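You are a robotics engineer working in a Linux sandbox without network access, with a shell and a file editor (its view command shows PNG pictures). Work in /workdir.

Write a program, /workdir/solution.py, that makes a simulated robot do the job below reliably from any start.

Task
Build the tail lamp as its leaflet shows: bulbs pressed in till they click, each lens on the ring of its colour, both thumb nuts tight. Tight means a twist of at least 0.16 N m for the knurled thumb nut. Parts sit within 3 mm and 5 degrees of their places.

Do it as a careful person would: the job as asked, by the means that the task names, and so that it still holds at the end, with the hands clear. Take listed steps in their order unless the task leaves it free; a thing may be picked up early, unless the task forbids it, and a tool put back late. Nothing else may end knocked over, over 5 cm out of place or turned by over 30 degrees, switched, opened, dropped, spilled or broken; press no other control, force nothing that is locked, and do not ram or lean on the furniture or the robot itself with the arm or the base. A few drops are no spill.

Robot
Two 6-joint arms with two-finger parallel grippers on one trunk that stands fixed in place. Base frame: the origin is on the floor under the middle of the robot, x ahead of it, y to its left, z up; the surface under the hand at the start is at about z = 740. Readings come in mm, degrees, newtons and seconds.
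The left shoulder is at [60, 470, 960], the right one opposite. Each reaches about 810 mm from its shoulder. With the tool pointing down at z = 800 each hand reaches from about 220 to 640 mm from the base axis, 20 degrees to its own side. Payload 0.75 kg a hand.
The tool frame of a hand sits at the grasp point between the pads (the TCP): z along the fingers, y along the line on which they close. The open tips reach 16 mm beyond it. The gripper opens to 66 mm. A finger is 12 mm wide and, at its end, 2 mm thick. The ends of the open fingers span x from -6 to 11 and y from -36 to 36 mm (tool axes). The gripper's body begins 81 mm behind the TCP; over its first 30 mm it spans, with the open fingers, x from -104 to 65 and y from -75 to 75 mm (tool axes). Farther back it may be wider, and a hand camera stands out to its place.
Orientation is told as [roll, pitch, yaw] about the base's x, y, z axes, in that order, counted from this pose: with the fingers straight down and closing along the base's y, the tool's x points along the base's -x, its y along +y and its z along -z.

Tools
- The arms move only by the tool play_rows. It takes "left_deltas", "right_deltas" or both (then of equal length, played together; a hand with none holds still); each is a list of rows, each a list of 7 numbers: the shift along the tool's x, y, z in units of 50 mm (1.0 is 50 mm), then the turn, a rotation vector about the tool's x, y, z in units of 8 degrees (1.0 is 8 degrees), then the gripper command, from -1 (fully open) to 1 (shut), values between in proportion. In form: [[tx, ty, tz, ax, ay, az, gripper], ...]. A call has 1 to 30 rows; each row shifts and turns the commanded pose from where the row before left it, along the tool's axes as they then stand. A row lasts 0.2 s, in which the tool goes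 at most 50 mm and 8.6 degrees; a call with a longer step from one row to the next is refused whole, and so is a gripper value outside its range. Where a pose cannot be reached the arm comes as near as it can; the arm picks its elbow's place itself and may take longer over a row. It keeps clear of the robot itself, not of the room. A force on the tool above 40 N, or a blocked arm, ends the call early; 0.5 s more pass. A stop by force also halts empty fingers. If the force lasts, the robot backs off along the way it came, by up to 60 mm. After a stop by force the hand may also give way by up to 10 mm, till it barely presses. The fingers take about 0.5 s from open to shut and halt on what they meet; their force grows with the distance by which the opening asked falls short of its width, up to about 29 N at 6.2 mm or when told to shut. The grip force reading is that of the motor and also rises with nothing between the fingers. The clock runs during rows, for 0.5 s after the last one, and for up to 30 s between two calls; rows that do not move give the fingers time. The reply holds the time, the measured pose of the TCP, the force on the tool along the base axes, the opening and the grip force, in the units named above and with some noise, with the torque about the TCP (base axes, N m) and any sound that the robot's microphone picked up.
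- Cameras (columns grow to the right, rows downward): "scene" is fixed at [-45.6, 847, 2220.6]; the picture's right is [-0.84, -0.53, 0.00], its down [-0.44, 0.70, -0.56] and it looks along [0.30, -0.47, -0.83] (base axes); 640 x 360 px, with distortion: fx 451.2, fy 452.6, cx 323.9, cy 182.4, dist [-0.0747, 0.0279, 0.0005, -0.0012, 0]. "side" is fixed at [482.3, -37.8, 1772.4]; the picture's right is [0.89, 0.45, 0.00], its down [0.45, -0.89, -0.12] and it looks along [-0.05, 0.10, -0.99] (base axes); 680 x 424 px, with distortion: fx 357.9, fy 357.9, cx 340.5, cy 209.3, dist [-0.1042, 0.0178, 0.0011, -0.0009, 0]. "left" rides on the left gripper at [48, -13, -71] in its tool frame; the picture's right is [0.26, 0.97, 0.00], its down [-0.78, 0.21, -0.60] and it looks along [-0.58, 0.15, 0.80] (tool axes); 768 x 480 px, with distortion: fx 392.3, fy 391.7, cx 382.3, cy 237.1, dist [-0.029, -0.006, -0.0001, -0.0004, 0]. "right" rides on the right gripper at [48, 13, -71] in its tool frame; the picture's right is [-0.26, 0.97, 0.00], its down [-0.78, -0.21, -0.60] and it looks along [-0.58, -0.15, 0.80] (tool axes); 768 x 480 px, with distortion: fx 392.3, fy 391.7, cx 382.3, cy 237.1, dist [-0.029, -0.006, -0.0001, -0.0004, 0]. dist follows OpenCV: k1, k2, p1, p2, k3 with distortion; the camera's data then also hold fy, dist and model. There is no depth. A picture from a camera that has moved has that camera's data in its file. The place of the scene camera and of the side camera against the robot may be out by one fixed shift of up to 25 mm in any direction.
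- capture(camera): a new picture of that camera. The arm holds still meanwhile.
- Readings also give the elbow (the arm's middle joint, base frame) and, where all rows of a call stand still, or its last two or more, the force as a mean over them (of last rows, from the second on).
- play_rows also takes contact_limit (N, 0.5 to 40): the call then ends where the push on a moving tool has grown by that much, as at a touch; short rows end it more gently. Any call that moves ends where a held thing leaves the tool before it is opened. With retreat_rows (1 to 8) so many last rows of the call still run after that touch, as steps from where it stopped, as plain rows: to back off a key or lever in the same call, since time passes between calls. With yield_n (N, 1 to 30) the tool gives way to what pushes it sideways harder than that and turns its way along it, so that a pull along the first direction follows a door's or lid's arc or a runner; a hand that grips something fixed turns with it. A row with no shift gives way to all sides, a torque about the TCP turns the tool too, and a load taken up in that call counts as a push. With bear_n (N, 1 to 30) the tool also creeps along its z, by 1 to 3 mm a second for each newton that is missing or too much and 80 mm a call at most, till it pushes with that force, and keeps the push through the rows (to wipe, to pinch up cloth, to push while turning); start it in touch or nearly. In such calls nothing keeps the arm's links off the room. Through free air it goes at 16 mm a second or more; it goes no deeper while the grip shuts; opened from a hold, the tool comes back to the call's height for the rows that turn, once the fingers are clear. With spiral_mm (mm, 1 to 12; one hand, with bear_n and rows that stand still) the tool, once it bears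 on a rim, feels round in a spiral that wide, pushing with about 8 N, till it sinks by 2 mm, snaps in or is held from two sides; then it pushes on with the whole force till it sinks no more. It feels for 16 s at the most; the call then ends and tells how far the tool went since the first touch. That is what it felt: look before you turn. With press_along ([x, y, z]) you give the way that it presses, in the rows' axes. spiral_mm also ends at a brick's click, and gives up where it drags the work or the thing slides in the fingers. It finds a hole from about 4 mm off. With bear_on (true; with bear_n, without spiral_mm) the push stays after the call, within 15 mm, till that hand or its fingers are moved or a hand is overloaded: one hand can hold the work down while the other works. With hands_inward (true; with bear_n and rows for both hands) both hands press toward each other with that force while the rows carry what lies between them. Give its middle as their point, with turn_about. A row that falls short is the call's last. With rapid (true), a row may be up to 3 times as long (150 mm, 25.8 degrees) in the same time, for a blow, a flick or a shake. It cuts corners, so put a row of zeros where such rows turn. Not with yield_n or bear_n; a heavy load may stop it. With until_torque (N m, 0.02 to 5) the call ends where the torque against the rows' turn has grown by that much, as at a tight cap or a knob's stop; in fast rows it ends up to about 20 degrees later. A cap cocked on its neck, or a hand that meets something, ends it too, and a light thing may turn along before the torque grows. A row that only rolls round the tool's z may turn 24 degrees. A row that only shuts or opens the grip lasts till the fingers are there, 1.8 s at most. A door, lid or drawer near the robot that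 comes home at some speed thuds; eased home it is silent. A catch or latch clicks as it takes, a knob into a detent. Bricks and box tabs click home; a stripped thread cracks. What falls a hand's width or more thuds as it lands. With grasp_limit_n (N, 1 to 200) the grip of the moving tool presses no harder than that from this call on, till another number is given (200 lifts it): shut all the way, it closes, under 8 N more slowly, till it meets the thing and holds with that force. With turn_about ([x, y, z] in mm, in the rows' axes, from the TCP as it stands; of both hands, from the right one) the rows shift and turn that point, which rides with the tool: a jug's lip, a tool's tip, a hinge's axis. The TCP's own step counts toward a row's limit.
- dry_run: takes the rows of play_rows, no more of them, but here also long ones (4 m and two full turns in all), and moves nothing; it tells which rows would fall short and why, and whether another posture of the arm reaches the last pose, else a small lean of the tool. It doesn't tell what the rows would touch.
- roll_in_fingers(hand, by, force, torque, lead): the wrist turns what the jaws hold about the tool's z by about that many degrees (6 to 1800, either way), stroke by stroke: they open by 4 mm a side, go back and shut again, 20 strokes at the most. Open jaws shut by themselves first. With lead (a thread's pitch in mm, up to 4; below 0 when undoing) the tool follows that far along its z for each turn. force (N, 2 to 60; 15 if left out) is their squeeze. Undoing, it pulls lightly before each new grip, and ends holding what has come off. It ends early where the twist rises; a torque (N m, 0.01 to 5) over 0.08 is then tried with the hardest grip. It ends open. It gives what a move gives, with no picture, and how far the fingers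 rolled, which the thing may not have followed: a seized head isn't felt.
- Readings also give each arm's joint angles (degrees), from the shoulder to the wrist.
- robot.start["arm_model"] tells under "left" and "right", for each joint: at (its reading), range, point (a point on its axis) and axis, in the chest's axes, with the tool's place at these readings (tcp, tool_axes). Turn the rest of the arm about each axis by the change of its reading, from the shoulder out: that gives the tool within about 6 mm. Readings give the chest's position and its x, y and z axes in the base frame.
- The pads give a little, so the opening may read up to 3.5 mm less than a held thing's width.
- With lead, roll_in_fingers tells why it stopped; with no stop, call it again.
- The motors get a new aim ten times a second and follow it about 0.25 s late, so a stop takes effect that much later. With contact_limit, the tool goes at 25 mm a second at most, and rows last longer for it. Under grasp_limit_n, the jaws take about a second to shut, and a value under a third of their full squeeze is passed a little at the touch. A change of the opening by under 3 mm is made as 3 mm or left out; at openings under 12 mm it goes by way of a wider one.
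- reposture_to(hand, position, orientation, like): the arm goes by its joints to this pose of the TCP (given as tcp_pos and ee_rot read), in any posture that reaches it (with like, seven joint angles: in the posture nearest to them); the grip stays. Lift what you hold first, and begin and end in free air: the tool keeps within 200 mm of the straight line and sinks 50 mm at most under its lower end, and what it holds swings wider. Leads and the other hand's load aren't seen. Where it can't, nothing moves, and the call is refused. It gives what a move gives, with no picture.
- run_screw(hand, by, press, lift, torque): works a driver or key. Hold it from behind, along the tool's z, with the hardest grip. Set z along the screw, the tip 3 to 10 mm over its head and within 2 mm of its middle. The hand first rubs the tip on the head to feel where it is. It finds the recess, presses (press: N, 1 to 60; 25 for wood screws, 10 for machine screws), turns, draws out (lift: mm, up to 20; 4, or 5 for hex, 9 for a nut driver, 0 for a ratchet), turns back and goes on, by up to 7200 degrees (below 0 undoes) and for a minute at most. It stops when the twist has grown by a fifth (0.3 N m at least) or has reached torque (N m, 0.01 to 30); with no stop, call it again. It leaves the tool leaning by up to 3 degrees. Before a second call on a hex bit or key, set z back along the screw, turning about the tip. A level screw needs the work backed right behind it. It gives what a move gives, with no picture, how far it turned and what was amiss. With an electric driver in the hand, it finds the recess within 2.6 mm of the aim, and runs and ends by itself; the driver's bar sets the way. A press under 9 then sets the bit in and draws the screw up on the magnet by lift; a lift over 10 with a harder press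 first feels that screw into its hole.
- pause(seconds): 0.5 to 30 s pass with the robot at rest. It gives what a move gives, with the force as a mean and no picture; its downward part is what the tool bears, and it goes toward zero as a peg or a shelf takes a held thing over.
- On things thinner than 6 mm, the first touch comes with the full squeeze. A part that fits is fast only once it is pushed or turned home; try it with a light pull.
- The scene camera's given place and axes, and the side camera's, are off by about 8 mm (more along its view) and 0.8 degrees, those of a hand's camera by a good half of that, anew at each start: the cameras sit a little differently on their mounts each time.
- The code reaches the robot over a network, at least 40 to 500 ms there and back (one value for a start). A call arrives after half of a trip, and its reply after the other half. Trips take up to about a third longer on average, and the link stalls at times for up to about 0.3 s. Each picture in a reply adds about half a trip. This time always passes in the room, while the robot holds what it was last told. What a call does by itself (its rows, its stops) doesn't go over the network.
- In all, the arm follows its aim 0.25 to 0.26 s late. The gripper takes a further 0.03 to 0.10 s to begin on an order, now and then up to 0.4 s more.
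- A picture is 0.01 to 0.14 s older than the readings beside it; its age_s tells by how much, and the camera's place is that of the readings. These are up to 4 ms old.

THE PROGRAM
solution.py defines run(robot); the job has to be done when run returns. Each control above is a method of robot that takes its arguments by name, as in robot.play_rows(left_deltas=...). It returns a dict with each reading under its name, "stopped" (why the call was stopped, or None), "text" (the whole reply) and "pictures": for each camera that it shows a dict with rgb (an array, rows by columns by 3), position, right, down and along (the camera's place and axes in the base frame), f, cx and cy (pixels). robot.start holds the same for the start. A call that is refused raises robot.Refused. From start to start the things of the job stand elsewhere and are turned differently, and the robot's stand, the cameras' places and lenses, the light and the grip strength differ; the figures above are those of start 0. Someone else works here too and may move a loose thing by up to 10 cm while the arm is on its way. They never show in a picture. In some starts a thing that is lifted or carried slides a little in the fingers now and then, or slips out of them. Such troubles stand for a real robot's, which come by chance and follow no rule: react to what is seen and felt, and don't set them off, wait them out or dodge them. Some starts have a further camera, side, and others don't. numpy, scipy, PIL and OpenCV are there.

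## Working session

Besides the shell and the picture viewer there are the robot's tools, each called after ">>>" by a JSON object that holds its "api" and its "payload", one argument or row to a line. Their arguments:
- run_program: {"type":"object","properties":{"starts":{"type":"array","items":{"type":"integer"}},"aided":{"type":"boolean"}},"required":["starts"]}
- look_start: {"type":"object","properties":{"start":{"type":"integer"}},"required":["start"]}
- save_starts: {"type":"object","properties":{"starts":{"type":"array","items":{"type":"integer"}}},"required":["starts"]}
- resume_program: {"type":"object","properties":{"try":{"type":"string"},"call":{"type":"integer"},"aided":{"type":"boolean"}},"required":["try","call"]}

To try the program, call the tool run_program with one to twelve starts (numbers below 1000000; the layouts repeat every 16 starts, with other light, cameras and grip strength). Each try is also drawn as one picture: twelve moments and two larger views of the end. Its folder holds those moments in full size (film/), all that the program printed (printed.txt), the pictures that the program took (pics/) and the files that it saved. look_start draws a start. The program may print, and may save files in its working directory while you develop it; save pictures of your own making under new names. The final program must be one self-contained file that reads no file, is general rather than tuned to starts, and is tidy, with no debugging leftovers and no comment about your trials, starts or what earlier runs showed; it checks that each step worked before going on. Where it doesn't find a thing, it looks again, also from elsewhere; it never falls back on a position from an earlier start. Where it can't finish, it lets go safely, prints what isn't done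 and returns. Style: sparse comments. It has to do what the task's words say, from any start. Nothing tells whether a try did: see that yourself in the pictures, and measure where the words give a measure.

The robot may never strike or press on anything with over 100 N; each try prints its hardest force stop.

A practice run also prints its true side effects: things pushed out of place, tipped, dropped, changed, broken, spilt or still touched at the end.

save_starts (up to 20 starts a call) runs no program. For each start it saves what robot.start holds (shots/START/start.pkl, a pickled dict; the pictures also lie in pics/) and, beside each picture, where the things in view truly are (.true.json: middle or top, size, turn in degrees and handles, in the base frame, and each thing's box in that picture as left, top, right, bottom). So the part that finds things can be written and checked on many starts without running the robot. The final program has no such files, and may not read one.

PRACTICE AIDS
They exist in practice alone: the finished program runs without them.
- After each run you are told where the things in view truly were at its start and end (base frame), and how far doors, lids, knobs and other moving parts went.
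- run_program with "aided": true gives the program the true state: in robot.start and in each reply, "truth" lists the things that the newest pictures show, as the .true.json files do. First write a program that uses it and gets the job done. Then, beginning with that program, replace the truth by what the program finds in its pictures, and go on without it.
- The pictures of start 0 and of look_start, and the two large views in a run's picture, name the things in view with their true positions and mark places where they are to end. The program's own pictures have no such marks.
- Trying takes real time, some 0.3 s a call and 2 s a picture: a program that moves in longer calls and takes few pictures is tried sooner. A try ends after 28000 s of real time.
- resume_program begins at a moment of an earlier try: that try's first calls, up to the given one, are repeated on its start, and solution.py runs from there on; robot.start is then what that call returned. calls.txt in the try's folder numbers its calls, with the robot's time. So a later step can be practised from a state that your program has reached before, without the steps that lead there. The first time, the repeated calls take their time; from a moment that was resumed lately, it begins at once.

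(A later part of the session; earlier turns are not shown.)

```bash
cd /workdir && cat dev/src/50_shapes.py dev/src/70_skills.py
```

```text
def lathe(*profile):
    """Corners of a solid of revolution about z, from (radius, height) pairs."""
    return np.vstack([circle([0, 0, h], r, 40)[:, 0] for r, h in profile])


def wire(start, end):
    along = unit(np.subtract(end, start))
    ring = circle([0, 0, 0], 0.48, 12)[:, 0] @ np.array([X, np.cross(along, X), along])
    return np.vstack([start + ring, end + ring])


def stadium(half, radius, height):
    """Edge points of a level slot shape that runs along y."""
    ends = circle([0, 0, height], radius, 2 * int(radius))
    ends[:, 0, 1] += half * np.sign(ends[:, 0, 1])
    sides = [[[side * radius, y, height], side * Y, side * X] for side in (-1, 1) for y in np.arange(-half, half, 3.0)]
    return np.vstack([ends, sides])


def bezel_face():
    rims = np.vstack([circle([0, y, 8], 35.9, 64) for y in SOCKETS])
    tabs = stadium(STUD, 14.3, 8)
    return np.vstack([rims[np.abs(rims[:, 0, 0]) > 17], tabs[np.abs(tabs[:, 0, 1]) > 107],
                      *[circle([0, y, 8], 30, 56, True) for y in SOCKETS]])


class Shape:
    """A thing as convex pieces (the first in front), lines on its upper side, and upright posts (x, y, top, radius) that fill it."""

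    def __init__(self, middle, radius, posts, pieces=(), lines=np.zeros((0, 3, 3))):
        self.middle, self.radius, self.pieces, self.lines = middle * Z, radius, pieces, lines
        self.filling = np.array(posts, float)
        self.corners = np.vstack(pieces)[::5] if pieces else np.vstack([lines[::6, 0], lines[::6, 0] * [1, 1, 0]])

    def posts(self, T):
        tops, radii = apply(T, self.filling[:, :3]), self.filling[:, 3]
        return np.c_[tops + np.outer(radii * length(T[:2, 2]), Z), radii]

    def hulls(self, view, T):
        for piece in self.pieces:
            uv = view.project(apply(T, piece)).astype(np.float32)
            order = cv2.convexHull(uv, returnPoints=False).ravel()
            yield piece[order], uv[order]

    def edges(self, view, T):
        """Points that show as edges, and their normals in the picture."""
        def depth(hull, uv):
            return np.array([cv2.pointPolygonTest(hull, (float(u), float(v)), True) for u, v in uv])
        hulls = list(self.hulls(view, T))
        uv, across = view.outline(*moved_edges(T, self.lines))
        shown = np.abs(depth(hulls[0][1], uv)) > 1.5 if hulls else np.ones(len(uv), bool)
        points, normals = [self.lines[shown, 0]], [across[shown]]
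        for i, (corners, uv) in enumerate(hulls):
            steps = np.roll(uv, -1, 0) - uv
            ends = np.cumsum(length(steps))
            stations = np.arange(0.5, ends[-1], max(2.5, ends[-1] / 120))
            k = np.searchsorted(ends, stations)
            back = ((ends[k] - stations) / length(steps[k]))[:, None]
            shown = np.ones(len(k), bool)
            for _, other in hulls[:i]:
                shown &= depth(other, uv[k] + (1 - back) * steps[k]) <= 0
            points.append((back * corners[k] + (1 - back) * np.roll(corners, -1, 0)[k])[shown])
            normals.append(unit(steps[k, ::-1] * [1, -1])[shown])
        return np.vstack(points), np.vstack(normals)

    def mask(self, view, T):
        mask = np.zeros(view.clear.shape, np.uint8)
        for _, uv in self.hulls(view, T):
            cv2.fillConvexPoly(mask, np.clip(uv, -4000, 4000).round().astype(np.int32), 1)
        if not self.pieces:
            tabs = np.outer(np.r_[-144:-107:4, 108:145:4], Y) + 4 * Z
            for point in apply(T, np.vstack([self.lines[:, 0] - 3 * self.lines[:, 2] - 4 * Z, tabs])):
                u, v = np.clip(view.project(point), -4000, 4000)
                cv2.circle(mask, (int(u), int(v)), int(5.5 * view.scale(point)), 1, -1)
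        return mask


NO_POSTS = np.zeros((0, 4))
WEDGE = np.array([[i * x, j * y, z] for i in (-1, 1) for j in (-1, 1)
                  for x, y, z in ((1.5, 7, 0), (2.5, 7, 1), (1.5, 8, 1), (2.5, 7, 10), (1.5, 8, 10))])
SHAPES = {
    "reflector": Shape(10, 25, [(0, 0, 20, 25)], [lathe((25, 0), (25, 19.2), (24.5, 19.7))],
                       np.vstack([circle(19.6 * Z, 24.7, 60), circle(4 * Z, 12, 36)])),
    "bulb": Shape(21, 21, [(0, 0, 5, 7), (0, 0, 19, 10), (0, 0, 33, 10), (0, 0, 41, 6)],
                  [lathe((7.5, 10), (10, 14.1), (10, 33.1), (8.5, 38), (4.6, 41.2), (0.5, 42)), WEDGE]),
    "filament": Shape(21, 21, [], [wire([0, -3.5, 26.8], [0, 3.5, 26.8])]
                      + [wire([0, y, 11], [0, y, 26.8]) for y in (-3.5, 3.5)], circle(10 * Z, 7.5, 60)),
    "lens": Shape(24, 31, [(0, 0, 2, 30.6), (0, 0, 32, 27.7), (0, 0, 40, 25.5), (0, 0, 46, 20), (0, 0, 50, 10)],
                  [lathe((27.7, 2), (27.7, 32), (26.2, 39), (22, 44.7), (15.5, 48.4), (8, 49.7)),
                   lathe((30.6, 0), (30.6, 2))]),
    "nut": Shape(7, 11, [(0, 0, 14.5, 11)], [lathe((11, 2.7), (11, 14.5))],
                 np.vstack([circle(14.5 * Z, 11, 32), circle(14.5 * Z, 3.5, 24)])),
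    "bezel": Shape(4, 37, [(0, y, 8, 37) for y in SOCKETS] + [(0, y, 8, 15) for y in (-STUD, -118, 118, STUD)],
                   lines=bezel_face()),
    "plate": Shape(8, 41, [(0, y, 16, 41) for y in np.linspace(-114.8, 114.8, 13)] + [(-45, PITCH, 20, 16)],
                   [np.vstack([stadium(114.8, 40.9, z)[:, 0] for z in (1.5, 14.6)])], RINGS),
    "socket": Shape(6, 12, [(0, 0, 12, 11.8)], lines=circle(12 * Z, 11.5, 32)),
    "stud": Shape(9, 3, [(0, 0, 18, 3)], [lathe((3, 3), (3, 17), (2, 18))]),
}


class Assembly:
    """The housing with whatever has been fitted to it."""

    def __init__(self):
        self.members = ([(SHAPES["plate"], pose())] + [(SHAPES["socket"], pose([0, y, 16])) for y in SOCKETS]
                        + [(SHAPES["stud"], pose([0, y, 16])) for y in (-STUD, STUD)])

    def posts(self, T):
        return np.vstack([shape.posts(T @ seat) for shape, seat in self.members])

    def edges(self, view, T):
        edges = [(seat, *shape.edges(view, T @ seat)) for shape, seat in self.members]
        points, normals = np.vstack([apply(seat, P) for seat, P, _ in edges]), np.vstack([n for _, _, n in edges])
        shown = ~hidden(apply(T, points), view.eye, self.posts(T))
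        return points[shown], normals[shown]


class ClearBulb:
    """A bulb from close by, where the filament shows through the glass."""

    @staticmethod
    def edges(view, T):
        return [np.vstack(arrays) for arrays in zip(SHAPES["bulb"].edges(view, T), SHAPES["filament"].edges(view, T))]


def hidden(points, eye, posts):
    """Which points lie behind or inside one of the posts."""
    rays = (eye - points)[:, None]
    away = posts[:, :3] - points[:, None]
    nearest = np.sum(away[..., :2] * rays[..., :2], -1) / np.sum(rays[..., :2] ** 2, -1)
    share = np.clip(np.minimum(nearest, away[..., 2] / rays[..., 2]), 0, 1)
    return ((length((away - share[..., None] * rays)[..., :2]) < posts[:, 3] - 0.8) & (away[..., 2] > 0.8)).any(1)


def fit_shape(view, shape, T, frame, spread, reaches, posts=NO_POSTS):
    """Fits a pose to the edges, with that spread of errors in the frame; also returns the share of edges met."""
    x, within = np.zeros(6), inverse(frame) @ T

    def misfit(x):
        return np.sum((view.project(apply(frame @ twist(x) @ within, P[ok])) - found[ok]) * normals[ok], 1)
    for span in reaches:
        T, reach = frame @ twist(x) @ within, max(span * view.scale(frame[:3, 3]), 2)
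        P, normals = shape.edges(view, T)
        uv = view.project(apply(T, P))
        shown = view.sees(uv) & ~hidden(apply(T, P), view.eye, posts)
        found, ok = find_edges(view.tones, uv, normals, reach, 3.0)
        ok &= shown
        x = solve(lambda x: misfit(x) / 2, x, np.array(spread, float), max(reach / 8, 0.3), 2)[0]
    met = np.abs(misfit(x)) < max(1.6, 0.5 * view.scale(frame[:3, 3]))
    return frame @ twist(x) @ within, met.sum() / max(shown.sum(), 40)


def contrast(view, points, across):
    """For each set of edge points, the mean contrast across them."""
    uv = view.project(points)
    steps = length(sample(view.tones, uv + across) - sample(view.tones, uv - across))
    return np.mean(np.minimum(steps, 20) * view.sees(uv), 1)


def slide(view, shape, T, span):
    """The level shift at which a shape's edges meet most contrast."""
    P, normals = shape.edges(view, T)
    steps = np.linspace(-span, span, 21)
    shifts = np.array([[x, y, 0] for x in steps for y in steps])
    across = normals * max(1.5, 0.08 * span * view.scale(T[:3, 3]))
    return shifts[contrast(view, apply(T, P) + shifts[:, None], across).argmax()]


def match(view, shape, T, frame, spread):
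    """The pose at which a shape's edges meet most contrast, among random ones of that spread in the frame."""
    P, normals = shape.edges(view, T)
    P, best, rng = apply(inverse(frame) @ T, P), np.zeros(6), np.random.default_rng(0)
    for share, count in ((1, 3000), (0.35, 1200), (0.12, 600)):
        xs = np.vstack([best, best + share * np.multiply(spread, rng.standard_normal((count, 6)))])
        points = apply(frame, P + xs[:, None, :3] + np.cross(np.radians(xs[:, None, 3:]), P))
        best = xs[np.argmax(contrast(view, points, normals) * (1 - 0.006 * np.sum((xs / spread) ** 2, 1)))]
    return frame @ twist(best) @ inverse(frame) @ T


def refit(view, shape, T, frame, spread, reaches, good, posts=NO_POSTS):
    """Share of edges met and pose: near T if the share is good there, else the best that wider searches give."""
    options = []
    for doubt in (0, 0.6, 1.5, 3.5):
        guess = match(view, shape, T, frame, np.multiply(spread, doubt)) if doubt else T
        options.append(fit_shape(view, shape, guess, frame, spread, reaches, posts)[::-1])
        if options[-1][0] > good:
            break
    print("   refit", [round(float(o[0]), 2) for o in options], end="")  #D
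    return best(options)
PAD = 3.5
WALLS = {"reflector": (4, 20), "lens": (12, 32), "nut": (2.5, 14.5), "bulb": (26, 42), "bezel": (0, 8)}
WIDTHS = {"reflector": 50, "lens": 55.4, "nut": 22, "bulb": 20, "bezel": 28.6}
SEATS = {"reflector": 16, "bulb": 18, "lens": 16, "bezel": 19, "nut": 27}
WEDGE_WIDTH, TAB = 5.2, 122.0
LEANS = (0, 10, -10, 20, -20, 28, 35, 42)


def upright_grasp(kind, base, yaw, lean):
    """The tool pose that holds a standing round part by its wall."""
    low, high = WALLS[kind]
    R, a = hand_axes(yaw, lean), np.radians(lean)
    middle = (low + high) / 2
    return pose(base + middle * Z - R @ [1 if kind == "nut" else PAD, 0, 16 - (middle - low - 6 * abs(np.sin(a))) / np.cos(a)], R)


def lying_grasp(bulb, station, turn, lean, roll):
    """The tool pose that holds a lying bulb at that distance from its tip; with no turn the camera is over the dome."""
    R, a = hand_axes(heading(-bulb.pose[:3, 2]) + turn, lean), np.radians(lean)
    depth = 8 - 6 * abs(np.sin(a)) - abs(roll) / 4
    point = apply(bulb.pose, station * Z)
    return turned(pose(point - R @ [PAD, 0, 16 - depth / np.cos(a)], R), roll * bulb.pose[:3, 2], point)


def tab_hold(bezel, arm, lean, depth=0.0):
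    """The tool pose at the bezel's tab on the arm's side, leaning away from the rings, with the tips that far below it."""
    outward = bezel[:3, 1] * np.sign(bezel[:3, 1] @ (arm.shoulder - bezel[:3, 3]))
    inward = np.cross(bezel[:3, 0], Z) * np.sign(np.cross(bezel[:3, 0], Z) @ -outward)
    tool = upright_grasp("bezel", apply(bezel, 4 * Z) + TAB * outward - 4 * Z, heading(inward), lean)
    return backed(tool, -depth / np.cos(np.radians(lean)))


def wider(width):
    return min(width + 14, FULL_OPENING)


def backed(tool, distance):
    return tool @ pose(-distance * Z)


def carried_over(T, start, end, turn):
    return turned(shifted(T, end - start), turn * Z, end)


class Planner(Bench):
    """Chooses grasps. A quality above 0 means that the arm reaches a pose well and touches nothing there."""

    def quality(self, arm, tools, opening, posts):
        ease = min(arm.ease(tool) for tool in tools)
        if ease < 0:
            return ease - 10
        return min(ease / 2, min(self.room(arm, tool, opening, posts) for tool in tools) - 1, 6)

    def awkward(self, arm, tool):
        return abs(arm.motors(tool)[5]) / 150 + 8 * abs(tool[2, 1])

    def best_taking(self, arm, part, tools, width, flaw=0.0):
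        posts, opening = self.obstacles(part.spot, part), wider(width)
        return best((self.quality(arm, [backed(tool, d) for d in (0, 20, 45, 100)], opening, posts)
                     - self.awkward(arm, tool) - flaw, tool) for tool in tools)

    def best_setting(self, arm, part, tools):
        posts, opening = self.obstacles(tools[0][:3, 3], part), min(WIDTHS[part.kind] + 9, FULL_OPENING)
        return best((self.quality(arm, [tool, backed(tool, 40), shifted(tool, 25 * Z), shifted(tool, 80 * Z)], opening, posts)
                     - self.awkward(arm, tool), tool) for tool in tools)

    def grasps(self, arm, part, lean):
        if part.kind == "bulb":
            return [lying_grasp(part, 24, turn, lean, roll) for turn in (0, 180) for roll in (0, -14, 14)]
        return [upright_grasp(part.kind, part.spot, self.facing(arm, part.spot) + yaw, lean) for yaw in range(-96, 97, 16)]

    def plan_move(self, part, base, arms, leans=LEANS, turns=range(0, 360, 15)):
        """Quality, arm, grasp and final tool pose for moving a part to a base."""
        plans = []
        for arm, lean in itertools.product(arms, leans):
            taking, grasp = self.best_taking(arm, part, self.grasps(arm, part, lean), WIDTHS[part.kind])
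            if taking > -8:
                setting, target = self.best_setting(arm, part, [carried_over(grasp, part.spot, base, t) for t in turns])
                plans.append((min(taking, setting) - abs(lean) / 25, arm, grasp, target))
        return best(plans)

    def plan_bulb(self, bulb, seat):
        """Quality, the arm that takes the bulb by its wedge, that grasp, and the other hand's pose at the seat."""
        plans = []
        for giver in self.arms:
            takings = [self.best_taking(giver, bulb, [lying_grasp(bulb, 0.5, turn, lean if turn else -lean, roll)],
                                        WEDGE_WIDTH, turn / 180 + abs(lean - 12) / 30)
                       for turn, lean, roll in itertools.product((0, 180), (0, 12, 24), (0, -14, 14))]
            taking, grasp = best(takings)
            for yaw, lean in itertools.product((0, -15, 15), (20, 28, 35)) if taking > -8 else ():
                target = upright_grasp("bulb", seat[:3, 3], heading(seat[:3, 0]) + yaw, lean)
                setting = self.best_setting(self.other(giver), bulb, [target])[0] - abs(yaw) / 30 - (lean - 20) / 25
                plans.append((min(taking, setting) + 0.1 * (taking + setting - 12), giver, grasp, target))
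        return best(plans)

    def plan_bezel(self, bezel, seat):
        """Quality, arm, a deep grasp on one of the bezel's tabs, and final tool pose."""
        plans = []
        for arm, lean in itertools.product(self.arms, range(15, 46, 5)):
            grasp = tab_hold(bezel.pose, arm, lean, np.clip(bezel.pose[2, 3] - TABLE - 2, 0, 5))
            target = seat @ inverse(bezel.pose) @ grasp
            posts = self.obstacles(grasp[:3, 3], bezel)
            taking = self.quality(arm, [shifted(grasp, up * Z) for up in (4, 20)], wider(WIDTHS["bezel"]), posts)
            plans.append((min(taking, arm.ease(target) / 2) - lean / 25, arm, grasp, target))
        return best(plans)

    def tab_lean(self, arm):
        """The lean with which the arm best reaches its tab of the fitted bezel."""
        seat = shifted(self.housing, SEATS["bezel"] * Z)
        return best((min(arm.ease(tab_hold(seat, arm, lean)), 12) - abs(lean - 22) / 10, lean) for lean in range(15, 46, 5))[1]

    def tab_grasp(self, arm):
        return tab_hold(shifted(self.housing, (SEATS["bezel"] + 0.5) * Z), arm, self.tab_lean(arm))

    def free_spots(self, part, shoulders):
        """Bare places for a part, those that suit the shoulders first."""
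        grid = table_grid(self.frame, CELL)
        width = CELL * cv2.distanceTransform(np.pad(np.uint8(self.bare), 1), cv2.DIST_L2, 5)[1:-1, 1:-1]
        space = np.minimum(width, gap(grid, self.posts(part))) - part.shape.radius
        strain = sum(np.maximum(np.abs(length((grid - shoulder)[..., :2]) - 430) - 80, 0) for shoulder in shoulders)
        cost = np.where((space > 12) & (grid[..., 0] > 245), strain - 2.5 * np.minimum(space, 40), np.inf)
        while np.isfinite(cost.min()):
            spot = grid.reshape(-1, 3)[cost.argmin()]
            cost[length(grid - spot) < 35] = np.inf
            yield spot

    def plan_relay(self, part, plan):
        """Like plan_move, to a place on the bench from which the given plan works."""
        home, start, plans = part.pose, part.spot, []
        for spot in itertools.islice(self.free_spots(part, [arm.shoulder for arm in self.arms]), 10):
            for turn in range(0, 360, 30) if part.kind == "bulb" else [0]:
                part.pose = carried_over(home, start, spot, turn)
                onward = plan(part)[0]
                part.pose = home
                if onward > max(best(plans)[0], -3):
                    turns = [turn] if part.kind == "bulb" else range(0, 360, 15)
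                    quality, *move = self.plan_move(part, spot, self.arms, turns=turns)
                    plans.append((min(quality, onward), *move))
            if best(plans)[0] > 2.5:
                break
        return best(plans)

    def meeting(self, giver, held):
        """A bulb pose at which both hands hold it at ease and far from each other, and the taker's hold."""
        taker, options = self.other(giver), []
        for x, azimuth, slope, roll in itertools.product((330, 400), range(0, 360, 30), (30, 60, 90, 120), range(0, 360, 30)):
            bulb = pose([x, 0, TABLE + 220], rot(Z * azimuth) @ rot(Y * slope) @ rot(Z * roll))
            giving = bulb @ inverse(giver.held)
            if giving[2, 2] < 0.2 and giver.ease(giving) > 12:
                for hold in (held, held @ flat_pose([0, 0, 0], 180)):
                    taking = bulb @ inverse(hold)
                    ease = min(giver.ease(giving), taker.ease(taking), taker.ease(backed(taking, 90)))
                    options.append((min(ease, 25) - 8 * max(giving[2, 2], taking[2, 2]), bulb, hold))
        for _, bulb, hold in sorted(options, key=lambda option: -option[0]):
            one, two = (hand_spheres(arm, bulb @ inverse(T), 30)[-len(BODY) - 4:] for arm, T in ((giver, giver.held), (taker, hold)))
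            apart = length(one[:, None, :3] - two[:, :3]) - one[:, 3:] - two[:, 3]
            if apart.min() > 15 and min(np.min(self.leaflets(s[:, :3]) - s[:, 3]) for s in (one, two)) > 30:
                print("   meeting", _, apart.min(), bulb[:3, 3], bulb[:3, 2])  #D
                return bulb, hold
        raise Trouble("there is no place to pass the bulb")
```

```bash
cd /workdir && cat dev/src/60_bench.py; cat dev/log.py dev/full.py dev/res.py dev/lib.py dev/o.sh dev/ed.py
```

```text
CELL = 6.0
BODY = np.array([[x, y, z, r] for x, y, z, r in
                 [(0, -62, -96, 18), (0, -30, -96, 20), (0, 0, -96, 22), (0, 30, -96, 20), (0, 62, -96, 18),
                  (48, 0, -88, 28), (-45, 0, -100, 22), (-88, -22, -97, 18), (-88, 22, -97, 18),
                  (0, 0, -140, 42), (0, 0, -200, 45)]], float)


def hand_spheres(arm, tool, opening):
    """Spheres (x, y, z, radius) that cover the fingers, the hand and the forearm."""
    corners = finger_points(opening, FINGER)
    middles = (corners[:, 0::4] + corners[:, 2::4]) / 2, (corners[:, 1::4] + corners[:, 3::4]) / 2
    fingers = np.hstack([corners, *middles, (corners[:, 4:16] + corners[:, :12]) / 2]).reshape(-1, 3)
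    elbow, wrist, _ = arm.links(arm.joints(tool))
    forearm = [[*(wrist + s * (elbow - wrist)), 42] for s in (0.25, 0.5, 0.75, 1)]
    return np.vstack([np.c_[apply(tool, fingers), np.zeros(len(fingers))],
                      np.c_[apply(tool, BODY[:, :3]), BODY[:, 3]], forearm])


class Bench:
    """What is known of the bench, and safe ways over it."""

    def __init__(self, robot):
        self.robot = robot
        self.left, self.right = self.arms = Arm(robot, "left"), Arm(robot, "right")
        self.frame = self.housing = flat_pose([450, 0, TABLE])
        self.lamp = Assembly()
        self.parts, self.recess_from, self.lost_at = [], np.inf, self.frame[:3, 3]
        self.paint = {y: [] for y in SOCKETS}
        self.bare = np.zeros(table_grid(self.frame, CELL).shape[:2], bool)

    def other(self, arm):
        return self.right if arm is self.left else self.left

    def leaflets(self, P):
        """Distance from the leaflet stands; the one behind the bezel leans away."""
        x, y, z = apply(inverse(self.frame), P).T
        recess = np.where((y > self.recess_from) & (z < 150), np.minimum(0.6 * z, 55), 0)
        return outside(150 + 0.15 * z + recess - x, z - 270)

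    def apart(self, arm, spheres):
        other = self.other(arm)
        others = hand_spheres(other, other.tool, other.opening)
        return (length(spheres[:, None, :3] - others[:, :3]) - others[:, 3]).min(1)

    def air(self, arm, tool, floor=TABLE + 68):
        """Room between the hand with its load and everything on the bench, the leaflets and the other arm."""
        spheres = hand_spheres(arm, tool, arm.opening)
        if arm.load:
            corners = apply(tool @ arm.held, arm.load.shape.corners)
            spheres = np.vstack([spheres, np.c_[corners, 0 * corners[:, 0]]])
        P, r = spheres[:, :3], spheres[:, 3]
        return np.min(np.minimum.reduce([P[:, 2] - floor, self.leaflets(P), self.apart(arm, spheres)]) - r)

    def posts(self, without=None):
        return np.vstack([self.lamp.posts(self.housing)] + [part.posts for part in self.parts if part is not without])

    def obstacles(self, near, without=None):
        """Posts for all that stands near a point, known or not."""
        unknown = cv2.morphologyEx(np.uint8(~self.bare), cv2.MORPH_OPEN, np.ones((2, 2), np.uint8)) > 0
        cells = table_grid(self.frame, CELL)[unknown]
        posts = np.vstack([self.posts(without), np.c_[cells + 16 * Z, np.full(len(cells), CELL / 2)]])
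        return posts[length(posts[:, :2] - near[:2]) - posts[:, 3] < np.where(posts[:, 2] > TABLE + 17, 190, 75)]

    def room(self, arm, tool, opening, posts):
        """Room round a hand that is down among the things."""
        spheres = hand_spheres(arm, tool, opening)
        P, r = spheres[:, :3], spheres[:, 3]
        low = P[:, 2] - r < TABLE + 90
        things = outside(length(P[low, None, :2] - posts[:, :2]) - posts[:, 3], P[low, 2:] - posts[:, 2]) - r[low, None]
        return min(things.min(initial=50), np.min(self.leaflets(P) - r), np.min((P[:, 2] - TABLE - r)[r > 0]) - 10)

    def travel(self, arm, goal):
        """Moves between two poses above the parts, by a detour if the direct way lacks room."""
        start = arm.tool
        wanted = min(self.air(arm, start) - 3, self.air(arm, goal) - 3, 25)
        back = unit(arm.shoulder - (start[:3, 3] + goal[:3, 3]) / 2) * [1, 1, 0]
        middle = arm.corrected(arm.forward((arm.motors(start) + arm.motors(goal)) / 2))
        routes = [[goal]] + [[shifted(middle, up * Z + near * back), goal]
                             for up, near in ((30, 30), (60, 70), (110, 120))] + [[self.rest(arm), goal]]

        def room(route):
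            return min(self.air(arm, arm.corrected(arm.forward(q))) for a, b in zip([start, *route], route)
                       for q in arm.way(a, b, 40, by_joints=True))
        route = next((r for r in routes if room(r) >= wanted), None) or max(routes, key=room)
        arm.move(*route, speed=40, by_joints=True)

    def move_both(self, goals, speed):
        """Moves the left and the right hand in step."""
        count = min(int(max(length((goal - arm.tool)[:3, 3]) for arm, goal in zip(self.arms, goals)) / speed) + 1, 25)
        left, right = (arm.course([between(arm.tool, goal, (i + 1) / count) for i in range(count)], 1000)[0]
                       for arm, goal in zip(self.arms, goals))
        reply = self.robot.play_rows(left_deltas=left + self.left.still(len(right) - len(left)),
                                     right_deltas=right + self.right.still(len(left) - len(right)))
        for arm in self.arms:
            arm.read(reply)
            if arm.stopped:
                arm.resync()
        if reply.get("stopped"):
            raise Trouble(f"the arms were stopped: {reply['stopped']}")

    def drawn_in(self, arm, tool):
        """The pose, moved toward the robot as far as the leaflets and the arm's reach require."""
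        way = unit(unit((arm.shoulder - tool[:3, 3]) * [1, 1, 0]) - self.frame[:3, 0])
        for distance in range(0, 71, 10):
            nearer = shifted(tool, distance * way)
            spheres = hand_spheres(arm, nearer, arm.opening)
            if np.min(self.leaflets(spheres[:, :3]) - spheres[:, 3]) > 8 and arm.motors(nearer)[2] > 30:
                break
        return nearer

    def rest(self, arm):
        return pose([290, -390 * arm.mirror, TABLE + 270], hand_axes(20 * arm.mirror))

    def park(self, arm):
        if length(arm.tool[:3, 3] - self.rest(arm)[:3, 3]) > 30:
            self.travel(arm, self.rest(arm))

    def facing(self, arm, point):
        return heading(point - arm.shoulder)

    def ring_views(self, arm):
        """Poses from which the arm's camera sees most of the rings."""
        target = apply(self.housing, Z * PLATE)
        view = arm.look()
        for yaw, lean, roll, distance, row in itertools.product((-50, -20, 10, 40, 70), (-12, 10, 30), (-22, 0, 22),
                                                                (210, 310), (80, 210)):
            axes = hand_axes(self.facing(arm, target) - yaw * arm.mirror, lean) @ rot(X * roll)
            tool = arm.viewpoint(target, distance, axes, (382, row))
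            if arm.ease(tool) > 11 and self.air(arm, tool) > 35:
                rings = apply(view.tool @ inverse(tool) @ self.housing, RINGS[:, 0])
                if view.sees(view.project(rings)).mean() > 0.65:
                    yield tool

    def telling_views(self, arm, count):
        """The ring views that together tell most about the arm's errors, in a short tour."""
        def information(tool):
            reading = arm.forward(arm.motors(tool))

            def seen(bias):
                return untwist(inverse(self.housing) @ tool @ arm.camera()
                               @ inverse(arm.corrected(reading, bias) @ arm.camera(bias)) @ self.housing)
            J = jacobian(seen, arm.bias, seen(arm.bias)) / np.array([0.3, 0.3, 0.4, 0.1, 0.3, 0.1])[:, None]
            return J.T @ J
        options = [(tool, information(tool)) for tool in self.ring_views(arm)]
        known, chosen = np.diag(1 / BIAS_SPREAD ** 2), []
        while options and len(chosen) < count:
            tool, gain = options.pop(int(np.argmax([np.linalg.slogdet(known + gain)[1] for _, gain in options])))
            known = known + gain
            chosen.append(tool)
        q = arm.joints(arm.reading)
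        while chosen:
            tool = chosen.pop(int(np.argmin([length(arm.motors(t) - q) for t in chosen])))
            q = arm.motors(tool)
            yield tool

    def find_housing(self, arm, known):
        """Looks from one place after another until the rings show; returns the view and the fit."""
        for dx, dy, yaw in ((0, 0, 25), (-50, 0, 0), (0, 110, 25), (0, -110, 25), (70, 0, 40), (-90, 0, 50), (0, 0, -15)):
            target = apply(self.housing, [dx, dy, PLATE])
            options = [arm.viewpoint(target, 370, hand_axes(yaw * arm.mirror, lean), (382, 100)) for lean in range(0, 50, 5)]
            tool = next((t for t in options if arm.ease(t) > 10 and self.air(arm, t) > 35), None)
            if tool is None:
                continue
            self.travel(arm, tool)
            view = arm.look()
            guess = search_rings(view, self.housing, (70, 70) if known else (140, 220), range(-24, 25, 3))
            found, information, count = fit_rings(view, guess, [30, 30, 30, 8, 8, 8])
            if count > 210 and angle(found[:3, 2], Z) < 12:
                return view, found, information
        raise Trouble("the housing was not found")

    def calibrate(self, arm, known):
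        """Learns the arm's reading errors from views of the housing; the first arm also fixes the housing's place."""
        view, found, information = self.find_housing(arm, known)
        if not known:
            level = turned(found, -rotvec(found[:3, :3]) * [1, 1, 0], view.tool[:3, 3] - HAND * view.tool[:3, 2])
            self.frame = self.housing = flat_pose([*level[:2, 3], TABLE], heading(level[:3, 0]))
        sightings = [sighting(view, found, information)]
        calibrate(arm, self.housing, sightings)
        for tool in self.telling_views(arm, 12):
            self.travel(arm, tool)
            view = arm.look()
            guess = search_rings(view, self.housing, (30, 30), (-4, 0, 4)) if len(sightings) < 5 else self.housing
            found, information, count = fit_rings(view, guess, [20, 20, 20, 6, 6, 6])
            if count > 190:
                sightings.append(sighting(view, found, information))
                misfit = calibrate(arm, self.housing, sightings)
                for y, colours in self.paint.items():
                    uv = view.project(apply(found, circle([0, y, PLATE], np.mean(RING))[:, 0]))
                    colours.extend(sample(view.rgb, uv[None])[0, view.sees(uv)])
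        if len(sightings) < 7 or np.median(misfit) > 3:
            raise Trouble(f"the {arm.side} arm could not be calibrated")

    def ring_colours(self):
        """The colour of the ring at each socket: white has the most blue, red the least green."""
        rgb = {y: np.median(colours, 0) for y, colours in self.paint.items()}
        white = max(rgb, key=lambda y: rgb[y][2] / rgb[y][0])
        red = min(rgb, key=lambda y: rgb[y][1] / rgb[y][0])
        return {y: "white" if y == white else "red" if y == red else "orange" for y in rgb}

    def viewpoints(self, arm, target, distance, row=110, yaws=(0, 25, -25, 50, -50)):
        """Poses that show the target, the steepest view first."""
        for lean, yaw in itertools.product(range(-15, 50, 10), yaws):
            tool = arm.viewpoint(target, distance, hand_axes(self.facing(arm, target) - yaw * arm.mirror, lean), (382, row))
            if arm.ease(tool) > 7 and self.air(arm, tool) > 15:
                yield tool

    def look_from(self, arm, tool):
        self.travel(arm, tool)
        return arm.look()

    def clear_around(self, posts):
        self.bare |= gap(table_grid(self.frame, CELL), posts + np.outer(0.7 * (posts[:, 2] - TABLE), [0, 0, 0, 1])) < 8

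    def covered(self, view, spots, shift=np.eye(4)):
        """The spots at which a part would show well, also if the camera had moved by shift."""
        around = apply(inverse(shift), spots[:, None] + lathe((20, 0), (20, 30))[::8])
        eye = apply(shift, view.eye)
        return view.sees(view.project(around)).all(1) & (length(spots - eye) < 1.6 * (eye[2] - TABLE))

    def note(self, view):
        """Brings the list of loose parts and the map of bare bench up to date from a view."""
        hue, grid = hues(view, self.frame), table_grid(self.frame, CELL)
        uv = view.project(grid)
        self.bare |= view.sees(uv) & (sample(foreign(hue), uv) < 0.5)
        bezels = [part for part in self.parts if part.kind == "bezel"]
        taken = np.vstack([self.lamp.posts(self.housing)] + [part.posts for part in bezels])
        known = [judge(view, hue, part.kind, part.pose) if self.covered(view, part.spot[None])[0] else part
                 for part in self.parts if part.kind != "bezel"]
        self.parts = bezels + distinct([part for part in known if part.score > 0.4] + find_parts(view, hue, self.frame, taken))
        self.clear_around(self.posts())

    def sweep(self, arm, spots, height=270):
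        """Looks from one place after another until the spots were all in view; yields after each look."""
        view = arm.look()
        targets = spots[np.random.default_rng().permutation(len(spots))[:40]]
        options = [tool for target in targets for yaw in (-10, 35)
                   for tool in itertools.islice(self.viewpoints(arm, target, height, 100, [yaw]), 1)]
        shows = np.array([self.covered(view, spots, tool @ inverse(view.tool)) for tool in options])
        while options and shows.sum(1).max() > 2:
            ways = np.array([length(tool[:3, 3] - arm.tool[:3, 3]) for tool in options])
            choice = np.argmax(shows.sum(1) / (ways + 500))
            shows &= ~shows[choice]
            self.note(self.look_from(arm, options[choice]))
            yield

    def side_of(self, arm, margin=0):
        spots = table_grid(self.frame, 22).reshape(-1, 3)
        x, y, _ = apply(inverse(self.frame), spots).T
        own = length(spots - arm.shoulder) < length(spots - self.other(arm).shoulder) + 30
        inside = (x > -200 - margin) & (x < 135 + margin / 3) & (y > -420 - margin) & (y < 380 + margin)
        return spots[own & inside & (gap(spots, self.posts()) > 15)]

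    def nearest(self, point):
        return min(self.arms, key=lambda arm: length(point - arm.shoulder))

    def known(self, kind, colour=None):
        return [part for part in self.parts if part.kind == kind and part.colour == colour]

    def search(self, kind, colour=None):
        """Looks for a missing part: first where one was last, then over the whole bench."""
        first, count = self.nearest(self.lost_at), len(self.known(kind, colour))
        for reach, height in ((130, 250), (1000, 230), (1000, 310)):
            for arm in (first, self.other(first)):
                spots = self.side_of(arm, 45)
                spots = spots[length(spots - self.lost_at) < reach]
                if len(spots) > 3:
                    self.park(self.other(arm))
                    if any(len(self.known(kind, colour)) > count for _ in self.sweep(arm, spots, height)):
                        return

    def find_bezel(self, arm):
        for x, y in ((100, 0), (100, 90), (100, -90), (-100, 0), (40, 0), (100, 180), (100, -180)):
            for tool in itertools.islice(self.viewpoints(arm, apply(self.frame, [x, y, 0]), 320, 110, (40, 20)), 1):
                bezel = find_bezel(self.look_from(arm, tool), self.frame)
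                if bezel.score > 0.75:
                    self.parts = [part for part in self.parts if part.kind != "bezel"] + [bezel]
                    self.recess_from = apply(inverse(self.frame), bezel.spot)[1] - 215
                    return bezel
        raise Trouble("the bezel was not found")


import pickle as _pk, time as _tm, traceback as _tb, sys as _sys
np.set_printoptions(precision=2, suppress=True, linewidth=220)
LOG = []; CHECK = []
STATE = {"clock": 0, "calls": 0, "bench": None, "truth": None}
class Proxy:
    def __init__(self, robot):
        self._r = robot; self.start = robot.start; self.Refused = robot.Refused
    def __getattr__(self, name):
        f = getattr(self._r, name)
        def call(**kw):
            r = f(**kw)
            STATE["calls"] += 1; STATE["clock"] = r.get("clock", STATE["clock"]); STATE["last"] = r
            if r.get("stopped"): print(f"   [{STATE['calls']}] {name} stopped: {r['stopped']}") if "torque grew" not in r["stopped"] else 0
            extra = [l for l in r.get("text", "").split("\n") if any(w in l.lower() for w in ("sound", "click", "thud", "heard", "crack"))]
            if extra: print(f"   [{STATE['calls']}] heard: {extra}")
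            return r
        return call
def _name(shape): return next(k for k, v in SHAPES.items() if v is shape)
def snapshot(b):
    part = lambda p: p and (p.kind, p.pose, p.score, p.colour)
    return dict(calls=STATE["calls"], frame=b.frame, housing=b.housing, bare=np.packbits(b.bare), parts=[part(p) for p in b.parts],
                members=[(_name(s), T) for s, T in b.lamp.members], extra={k: ({y: [np.median(c, 0)] if c else [] for y, c in v.items()} if k == "paint" else v) for k, v in b.__dict__.items() if k in ("paint", "done", "recess_from", "lost_at")},
                arms={a.side: dict(bias=a.bias.copy(), trim=a.trim, mount=a.mount, shoulder=a.shoulder, opening=a.opening, aim=a.aim, held=a.held, load=part(a.load), reading=a.reading, width=a.width) for a in b.arms})
def restore(b, S):
    b.frame, b.housing = S["frame"], S["housing"]; b.bare = np.unpackbits(S["bare"])[:b.bare.size].reshape(b.bare.shape) > 0
    b.parts = [Part(*p) for p in S["parts"]]; b.lamp.members = [(SHAPES[k], T) for k, T in S["members"]]; b.__dict__.update(S["extra"])
    for a in b.arms:
        a.__dict__.update(S["arms"][a.side]); a.load = a.load and Part(*a.load)
def checkpoint(name):
    S = snapshot(STATE["bench"]); CHECK.append((name, _pk.dumps(S))); print("== checkpoint", name, "call", STATE["calls"], "view", len(LOG), "clock", STATE["clock"])
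_look = Arm.look
def look(self):
    v = _look(self); r = STATE["last"]; b = STATE["bench"]
    f = _sys._getframe(1); tag = []
    while f and len(tag) < 5:
        if f.f_code.co_name != "look_from": tag.append(f.f_code.co_name)
        f = f.f_back
    v.index = len(LOG)
    LOG.append(dict(call=STATE["calls"], side=self.side, tag=tag, bias=self.bias.copy(), width=self.width, truth=r.get("truth"),
                    housing=b.housing.copy(), state=_pk.dumps(snapshot(b)), note=STATE.get("note"), mount=self.mount))
    if STATE.get("verbose"): print(f"  view {v.index} c{STATE['calls']} {self.side[0]} {' '.join(tag[:2])}")
    return v
Arm.look = look
def logged(robot, job):
    t = _tm.time(); real = _sys.stdout; _sys.stdout = open('out.txt', 'w', buffering=1)
    try:
        job(Proxy(robot))
    except Exception:
        _tb.print_exc(file=_sys.stdout)
    b = STATE["bench"]
    _pk.dump(dict(views=LOG, checks=CHECK, joints=JOINTS, bias={a.side: a.bias for a in b.arms} if b else None, housing=b.frame if b else None,
                  truth=robot.start.get("truth")), open("log.pkl", "wb"))
    _sys.stdout.close(); _sys.stdout = real; print("".join(open("out.txt").readlines()[-2:])[-300:], end="")
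    print("calls", STATE["calls"], "pictures", len(LOG), "clock", STATE["clock"], "real", round(_tm.time() - t), "cpu", round(_tm.process_time()))
JOINTS = []
_play = Arm.play
def play(self, rows, **o):
    q0 = self.joints(self.reading); _play(self, rows, **o); f = _sys._getframe(1)
    JOINTS.append((STATE["calls"], self.side, f.f_code.co_name, f.f_back.f_code.co_name, len(rows), self.joints(self.aim), self.joints(self.reading), self.force, self.torque, self.width, q0, self.trim, self.load and self.load.kind))
Arm.play = play
def resumed(robot, cls):
    import base64, zlib
    st = dict(robot.start)
    S = min((_pk.loads(zlib.decompress(base64.b64decode(r))) for r in RESUME), key=lambda S: min(length(S["arms"][s]["reading"][:3, 3] - st.get(s + "_tcp_pos", st.get("pictures", {}).get(s, {}).get("position", [0, 0, 0]) - (S["arms"][s]["reading"][:3, :3] @ S["arms"][s]["mount"][:3, 3]))) for s in ("left", "right")) if "left_tcp_pos" not in st else sum(length(S["arms"][s]["reading"][:3, 3] - st[s + "_tcp_pos"]) for s in ("left", "right")))
    print("resumed at", S["calls"])
    pic = dict(position=[0, 0, 0], right=[1, 0, 0], down=[0, 1, 0], along=[0, 0, 1])
    st.update({"arm_model": {s: {"point": [0, [0, 0, 0]]} for s in ("left", "right")}, "chest position": [0, 0, 0], "pictures": {"left": pic, "right": pic}})
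    for s in ("left", "right"):
        for k, v in (("_ee_rot", [0, 0, 0]), ("_tcp_pos", [400, 0, 900]), ("_force", [0, 0, 0]), ("_ft_torque", [0, 0, 0]), ("_width", 66)): st.setdefault(s + k, v)
    robot.start = st; b = STATE["bench"] = cls(robot); restore(b, S); STATE["calls"] = S["calls"]; STATE["verbose"] = True
    return b

def job(robot):
    b = resumed(robot, Job) if "RESUME" in globals() else Job(robot)
    STATE["bench"] = b
    steps = list(b.steps())
    for i in range(getattr(b, "done", 0) if "FROM" not in globals() else FROM, min(len(steps), globals().get("UPTO", 99))):
        b.done = i; checkpoint(str(i)); print("##", i, steps[i][0])
        try:
            b.attempt(*steps[i][1:])
        except Trouble as t:
            print("GAVE UP", steps[i][0], t); return
        if i == 0:
            print([(str(p), round(float(p.score), 2)) for p in b.parts], b.ring_colours()); STATE["verbose"] = True
    b.free_hands(); b.done = i + 1; checkpoint("end"); print("ALL DONE, troubles:", open("out.txt").read().count("!! trouble"))
def run(robot): logged(robot, job)
# usage: res.py run:checkpoint|run:vINDEX ... [NAME=value ...] -> writes tmp/resume.py and builds
import sys,pickle,glob,base64,zlib,os
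blobs=[];extra=''
for a in sys.argv[1:]:
    if '=' in a: extra+=a+'\n'; continue
    n,c=a.split(':'); d=glob.glob(f'/workdir/runs/{n}*')[0]; D=pickle.load(open(d+'/log.pkl','rb'))
    blob=D['views'][int(c[1:])]['state'] if c[0]=='v' else dict(D['checks'])[c]
    blobs.append(base64.b64encode(zlib.compress(blob))); print('resume',os.path.basename(d),'call',pickle.loads(blob)['calls'])
open('/workdir/tmp/resume.py','w').write(f'RESUME = {blobs!r}\n'+extra)
os.system('cd /workdir && python dev/build.py dev/log.py tmp/resume.py '+os.environ.get('JOB','dev/full.py'))
import glob,pickle,sys,types,time
sys.path.insert(0,'/workdir'); sys.path.insert(0,'/workdir/dev')
for f in sorted(glob.glob('/workdir/dev/src/*.py')): exec(compile(open(f).read(),f,'exec'))
from tools_mont import mont
np.set_printoptions(precision=2,suppress=True,linewidth=200)
def fake_arm(start,side): return Arm(types.SimpleNamespace(start=pickle.load(open(f'/workdir/shots/{start}/start.pkl','rb'))),side)
def old_view(arm,e):
    arm.reading=camera_pose(e['pic'])@inverse(arm.mount); arm.width=e['r'][arm.side+'_width']; v=View(e['pic'],arm); v.raw=e['pic']['rgb']; return v
def canvas(v,s=1,box=None):
    im=v.raw[:,:,::-1] if hasattr(v,'raw') else v.rgb[:,:,::-1].astype(np.uint8)
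    box=box or (0,0,*v.size); x0,y0,x1,y1=box
    M=np.array([[s,0,(0.5-x0)*s-.5],[0,s,(0.5-y0)*s-.5]]); return cv2.warpAffine(im,M,(int((x1-x0)*s),int((y1-y0)*s)),flags=cv2.INTER_CUBIC),M
def dots(c,uv,col=(0,255,0),r=6):
    im,M=c
    for u in np.reshape(uv,(-1,2))@M[:,:2].T+M[:,2]:
        if np.abs(u).max()<3000: cv2.circle(im,tuple(np.round(u*8).astype(int)),r,col,-1,cv2.LINE_AA,3)
    return c
def label(c,t): cv2.putText(c[0],str(t),(4,16),0,0.5,(0,255,255),1,cv2.LINE_AA); return c
def around(v,P,half):
    u=v.project(P).round().astype(int); return (u[0]-half,u[1]-half,u[0]+half,u[1]+half)
import json,os
class Run:
    def __init__(self,name):
        self.dir=glob.glob(f'/workdir/runs/{name}*')[0] if not name.startswith('/') else name; self.name=os.path.basename(self.dir)
        self.start=int(self.name.split('start')[1]); D=pickle.load(open(self.dir+'/log.pkl','rb')); self.__dict__.update(D)
        self.files=[f for f in sorted(glob.glob(self.dir+'/pics/*.json'),key=lambda f:int(os.path.basename(f).split('_')[0])) if not os.path.basename(f).startswith('000') and 'true' not in f and ('left' in f or 'right' in f)]
        self.files=self.files[len(self.files)-len(self.views):]
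    def find(self,*tags): return [i for i,e in enumerate(self.views) if all(t in e['tag'] for t in tags)]
    def view(self,i,final=False):
        e=self.views[i]; p=json.load(open(self.files[i])); p['rgb']=cv2.imread(self.files[i][:-4]+'png')[:,:,::-1].copy()
        a=fake_arm(0,e['side']); a.mount=e['mount']; a.bias=self.bias[e['side']] if final else e['bias']; a.reading=camera_pose(p)@inverse(a.mount); a.width=e['width']
        v=View(p,a); v.raw=p['rgb']; v.e=e; v.index=i; return v
    def to_true(self):
        h=[t for t in self.truth if 'housing' in t['name']][0]
        return flat_pose([*h['centre'][:2],740],h['yaw']+90)@flat_pose([5,0,0])@inverse(self.housing)
_starts={}
def fake_arm(start,side):
    if start not in _starts: _starts[start]=pickle.load(open(f'/workdir/shots/{start}/start.pkl','rb'))
    return Arm(types.SimpleNamespace(start=_starts[start]),side)
def state_of(r,i):
    return pickle.loads(r.views[i]['state'])
def bench_at(r,i):
    g={}; src=open('/workdir/dev/log.py').read(); src=src[src.index('def restore'):src.index('def checkpoint')]; exec(src,globals())
    fake_arm(0,'left'); b=[c for c in globals().values() if isinstance(c,type) and issubclass(c,Bench)][-1](types.SimpleNamespace(start=_starts[0])); restore(b,state_of(r,i)); return b
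def fit_pic(v,shape,T,s=2,half=None,col=(0,255,0),c=None):
    c=c or canvas(v,s,around(v,apply(T,getattr(shape,'middle',0*Z)),half) if half else None); P,n=shape.edges(v,T); uv=v.project(apply(T,P)); return dots(c,uv[v.sees(uv)],col,7)
#!/bin/bash
# usage: o.sh run from-step to-step  (compact log)
awk -v a="$2" -v b="${3:-$2}" '/^## /{s=$2} s>=a+0 && s<=b+0' /workdir/runs/$1/out.txt | grep -v "^== \|^   width\|^  view" | sed -E 's/ +/ /g; s/\[ /[/g; s/ \]/]/g; s/refit \[[^]]*\] //g' | cut -c1-${W:-110}
def sub(p,*pairs):
    import glob
    p=glob.glob('/workdir/dev/src/'+p+'*')[0] if p[0].isdigit() else '/workdir/'+p; s=open(p).read()
    for a,b in zip(pairs[::2],pairs[1::2]):
        if isinstance(a,tuple): i=s.index(a[0]); j=s.index(a[1],i) if a[1] else len(s); s=s[:i]+b+s[j:]; continue
        assert a in s,a
        s=s.replace(a,b)
    open(p,'w').write(s)
```

```bash
cd /workdir && ls runs | tail -12; W=150 dev/o.sh 024_start34 11 12; ls runs/024_start34/pics | wc -l; ls runs/025_start32/pics | wc -l
```

```text
019_start10
020_start10
021_start10
022_start32
022_start34
022_start35
022_start38
022_start39
022_start44
023_start34
024_start34
025_start32
0
0ls: cannot access 'runs/024_start34/pics': No such file or directory
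ls: cannot access 'runs/025_start32/pics': No such file or directory
```

```bash
cd /workdir && W=150 dev/o.sh 025_start32 11 11; grep -n "view" runs/025_start32/out.txt | tail -12; grep -n "view" runs/024_start34/out.txt | sed -n 12,60p | awk '{print $3,$5,$6,$7}' | tr '\n' ';'; cat dev/h.py dev/v.py
```

```text
## 11 starting the left nut
 plans [(-99.0, 1.0), (4.4, 0.91)]
 spot nut None 0.83 0.83 [0.33 -0.54 -0.]
 spot nut None 0.78 0.79 [-0.01 -0.02 0.]
 grasp error [0.56 -0.56 -0.82 -0.09 -0.43 -0.24] [-1.9 1.5 -1.2]
 in hand 0.91 [1.65 -1.45 -1.61 -2.95 -2.4 0.06]
 lamp 0.81 [0.03 1.05 -0.25 0. 0.02 0.19]
 in hand 0.95 [0.36 -0.26 -0.47 -0.84 -0.74 0.01]
 lamp 0.62 [2.39 -2.14 -1.6 -0.62 0.08 1.46]
 entry [-0.07 0.05 -0.14 -0.24 -0.03 0.17] [1.3 -0.8 -0.5]
 stroke False 0.15 150 21.7 0.01 36.9
!! trouble: the nut was not gripped
GAVE UP starting the left nut the nut was not gripped
15:  view 4 c484 r watch_bezel hoist_bezel
17:  view 5 c486 r watch_bezel join
19:  view 6 c488 r watch_bezel join
21:  view 7 c490 r watch_bezel join
26:  view 8 c495 l look_at_load join
28:  view 9 c496 r look_at_load join
39:  view 10 c523 r check_seated fit_bezel
42:== checkpoint 11 call 523 view 11 clock 919.4
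45:  view 11 c526 l take start_nut
47:  view 12 c528 l take start_nut
51:  view 13 c538 l look_at_load insert
54:  view 14 c541 l look_at_load insert
10 l check_seated fit_bezel;end 443 view 11;# usage: h.py cols scale run:idx ...   overlays the state after that view
exec(open('/workdir/dev/lib.py').read())
ims=[]
for a in sys.argv[3:]:
    name,i=a.split(':'); r=Run(name); i=int(i)%len(r.views); v=r.view(i); b=bench_at(r,min(i+1,len(r.views)-1)); arm=getattr(b,v.e['side']); c=canvas(v)
    if not arm.load: arm=getattr(bench_at(r,i),v.e['side'])
    if arm.load: fit_pic(v,arm.load.shape,v.tool@arm.held,c=c)
    b0=bench_at(r,i); b.lamp=b0.lamp
    fit_pic(v,b.lamp,b.housing,c=c,col=(255,255,0))
    im=c[0][::-1,::-1].copy(); cv2.putText(im,f"{name[-4:]} {i} c{v.e['call']} {v.e['tag'][1]}",(5,22),0,0.7,(0,255,255),2); ims.append(im)
mont(ims,int(sys.argv[1]),'tmp/a.png',float(sys.argv[2]))
# usage: v.py run cols scale idx|tag ...
exec(open('/workdir/dev/lib.py').read())
r=Run(sys.argv[1]); idx=[]
for a in sys.argv[4:]:
    if ':' in a: lo,hi=a.split(':'); idx+=list(range(len(r.views)))[int(lo) if lo else None:int(hi) if hi else None]
    elif a.lstrip('-').isdigit(): idx.append(int(a)%len(r.views))
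    else: idx+=r.find(*a.split(','))
ims=[]
for i in idx:
    im=cv2.imread(r.files[i][:-4]+'png')[::-1,::-1].copy(); e=r.views[i]
    cv2.putText(im,f"{i} c{e['call']} {e['side'][0]} {' '.join(e['tag'][:2])} {e['note'] or ''}",(5,22),0,0.75,(0,255,255),2); ims.append(im)
mont(ims,int(sys.argv[2]),'/workdir/tmp/a.png',float(sys.argv[3]))
```

```bash
cd /workdir && for r in 022_start35 022_start39 022_start32 022_start34 021_start10 020_start10; do echo $r; grep "stroke" runs/$r/out.txt | awk '{printf "%s/%s r%s t%s z%s | ", substr($2,1,1),$3,$4,$6,$7}'; echo; done; grep -n "torque" runs/022_start39/calls.txt | tail -3 | cut -c1-400
```

```text
022_start35
F/0.15 r150 t0.08 z36.4 | F/0.15 r30 t0.06 z35.9 | F/0.1 r135 t0.06 z28.8 | F/0.1 r135 t0.03 z30.6 | F/0.1 r135 t0.04 z31.1 | F/0.1 r135 t-0.03 z30.6 | F/0.1 r135 t0.01 z31.1 | F/0.1 r135 t0.02 z30.7 | F/0.1 r135 t0.04 z30.3 | F/0.1 r135 t0.05 z30.9 | T/0.1 r-17 t-0.15 z30.8 | T/0.2 r18 t-0.08 z29.3 | F/0.3 r23 t0.18 z29.6 | F/0.3 r24 t0.22 z29.2 | F/0.3 r23 t0.18 z29.6 | F/0.15 r150 t-0.01 z33.3 | F/0.15 r30 t0.04 z31.5 | F/0.1 r135 t0.03 z30.0 | F/0.1 r135 t-0.02 z28.6 | F/0.1 r135 t-0.02 z30.9 | F/0.1 r135 t0.08 z31.2 | F/0.1 r135 t0.04 z30.2 | F/0.1 r135 t0.07 z31.2 | F/0.1 r135 t0.03 z30.7 | T/0.1 r-31 t-0.11 z31.0 | F/0.2 r23 t0.16 z29.3 | F/0.2 r23 t0.05 z30.7 | F/0.2 r23 t0.21 z28.7 | F/0.2 r23 t0.18 z29.3 | T/0.2 r5 t-0.13 z29.7 | F/0.3 r23 t0.1 z29.7 | T/0.3 r20 t-0.06 z29.3 | F/0.3 r23 t0.28 z31.2 | 
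022_start39
F/0.15 r150 t0.03 z33.9 | F/0.15 r30 t0.02 z32.7 | F/0.1 r135 t0.0 z29.6 | F/0.1 r135 t0.05 z29.5 | F/0.1 r135 t0.05 z29.6 | F/0.1 r135 t0.06 z29.9 | F/0.1 r135 t0.03 z29.7 | F/0.1 r135 t0.06 z29.4 | F/0.1 r135 t0.04 z29.0 | T/0.1 r49 t-0.12 z30.1 | T/0.2 r12 t-0.1 z29.9 | F/0.3 r22 t0.27 z30.7 | F/0.3 r23 t0.26 z30.8 | F/0.3 r22 t0.18 z30.0 | F/0.15 r150 t0.07 z33.4 | F/0.15 r30 t0.03 z32.7 | F/0.1 r135 t0.03 z30.2 | F/0.1 r135 t-0.01 z28.4 | F/0.1 r135 t0.02 z33.6 | F/0.1 r135 t0.05 z28.3 | F/0.1 r135 t0.07 z30.4 | F/0.1 r135 t0.04 z30.1 | F/0.1 r135 t0.0 z30.5 | F/0.1 r135 t0.1 z29.0 | T/0.1 r-89 t-0.14 z30.2 | F/0.2 r23 t0.14 z29.1 | F/0.2 r23 t0.21 z29.7 | T/0.2 r12 t-0.07 z30.1 | F/0.3 r24 t0.28 z29.8 | F/0.3 r24 t0.23 z30.2 | T/0.3 r22 t-0.06 z29.5 | 
022_start32

022_start34

021_start10
F/0.15 r150 t0.03 z35.3 | F/0.15 r30 t0.0 z31.8 | F/0.1 r135 t0.0 z28.7 | F/0.1 r135 t0.01 z29.3 | F/0.1 r135 t-0.02 z30.1 | F/0.1 r135 t-0.02 z30.5 | F/0.1 r135 t0.02 z30.5 | F/0.1 r135 t0.05 z30.8 | F/0.1 r135 t0.05 z31.7 | T/0.1 r60 t-0.13 z31.6 | F/0.2 r22 t0.25 z30.0 | T/0.2 r3 t-0.19 z30.3 | F/0.3 r22 t0.15 z30.3 | T/0.3 r3 t-0.12 z30.1 | T/0.3 r7 t-0.05 z28.4 | F/0.15 r150 t0.03 z35.5 | F/0.15 r30 t0.03 z32.6 | F/0.1 r135 t0.04 z28.7 | F/0.1 r135 t0.06 z28.5 | F/0.1 r135 t0.03 z31.5 | F/0.1 r135 t0.03 z31.2 | F/0.1 r135 t0.04 z29.6 | F/0.1 r135 t0.02 z28.6 | F/0.1 r135 t0.06 z31.5 | T/0.1 r-70 t-0.11 z31.1 | F/0.2 r19 t0.13 z29.9 | F/0.2 r20 t0.12 z31.0 | T/0.2 r8 t-0.06 z29.6 | F/0.3 r21 t0.3 z30.1 | F/0.3 r21 t0.16 z29.4 | T/0.3 r6 t-0.12 z29.3 | 
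020_start10
```

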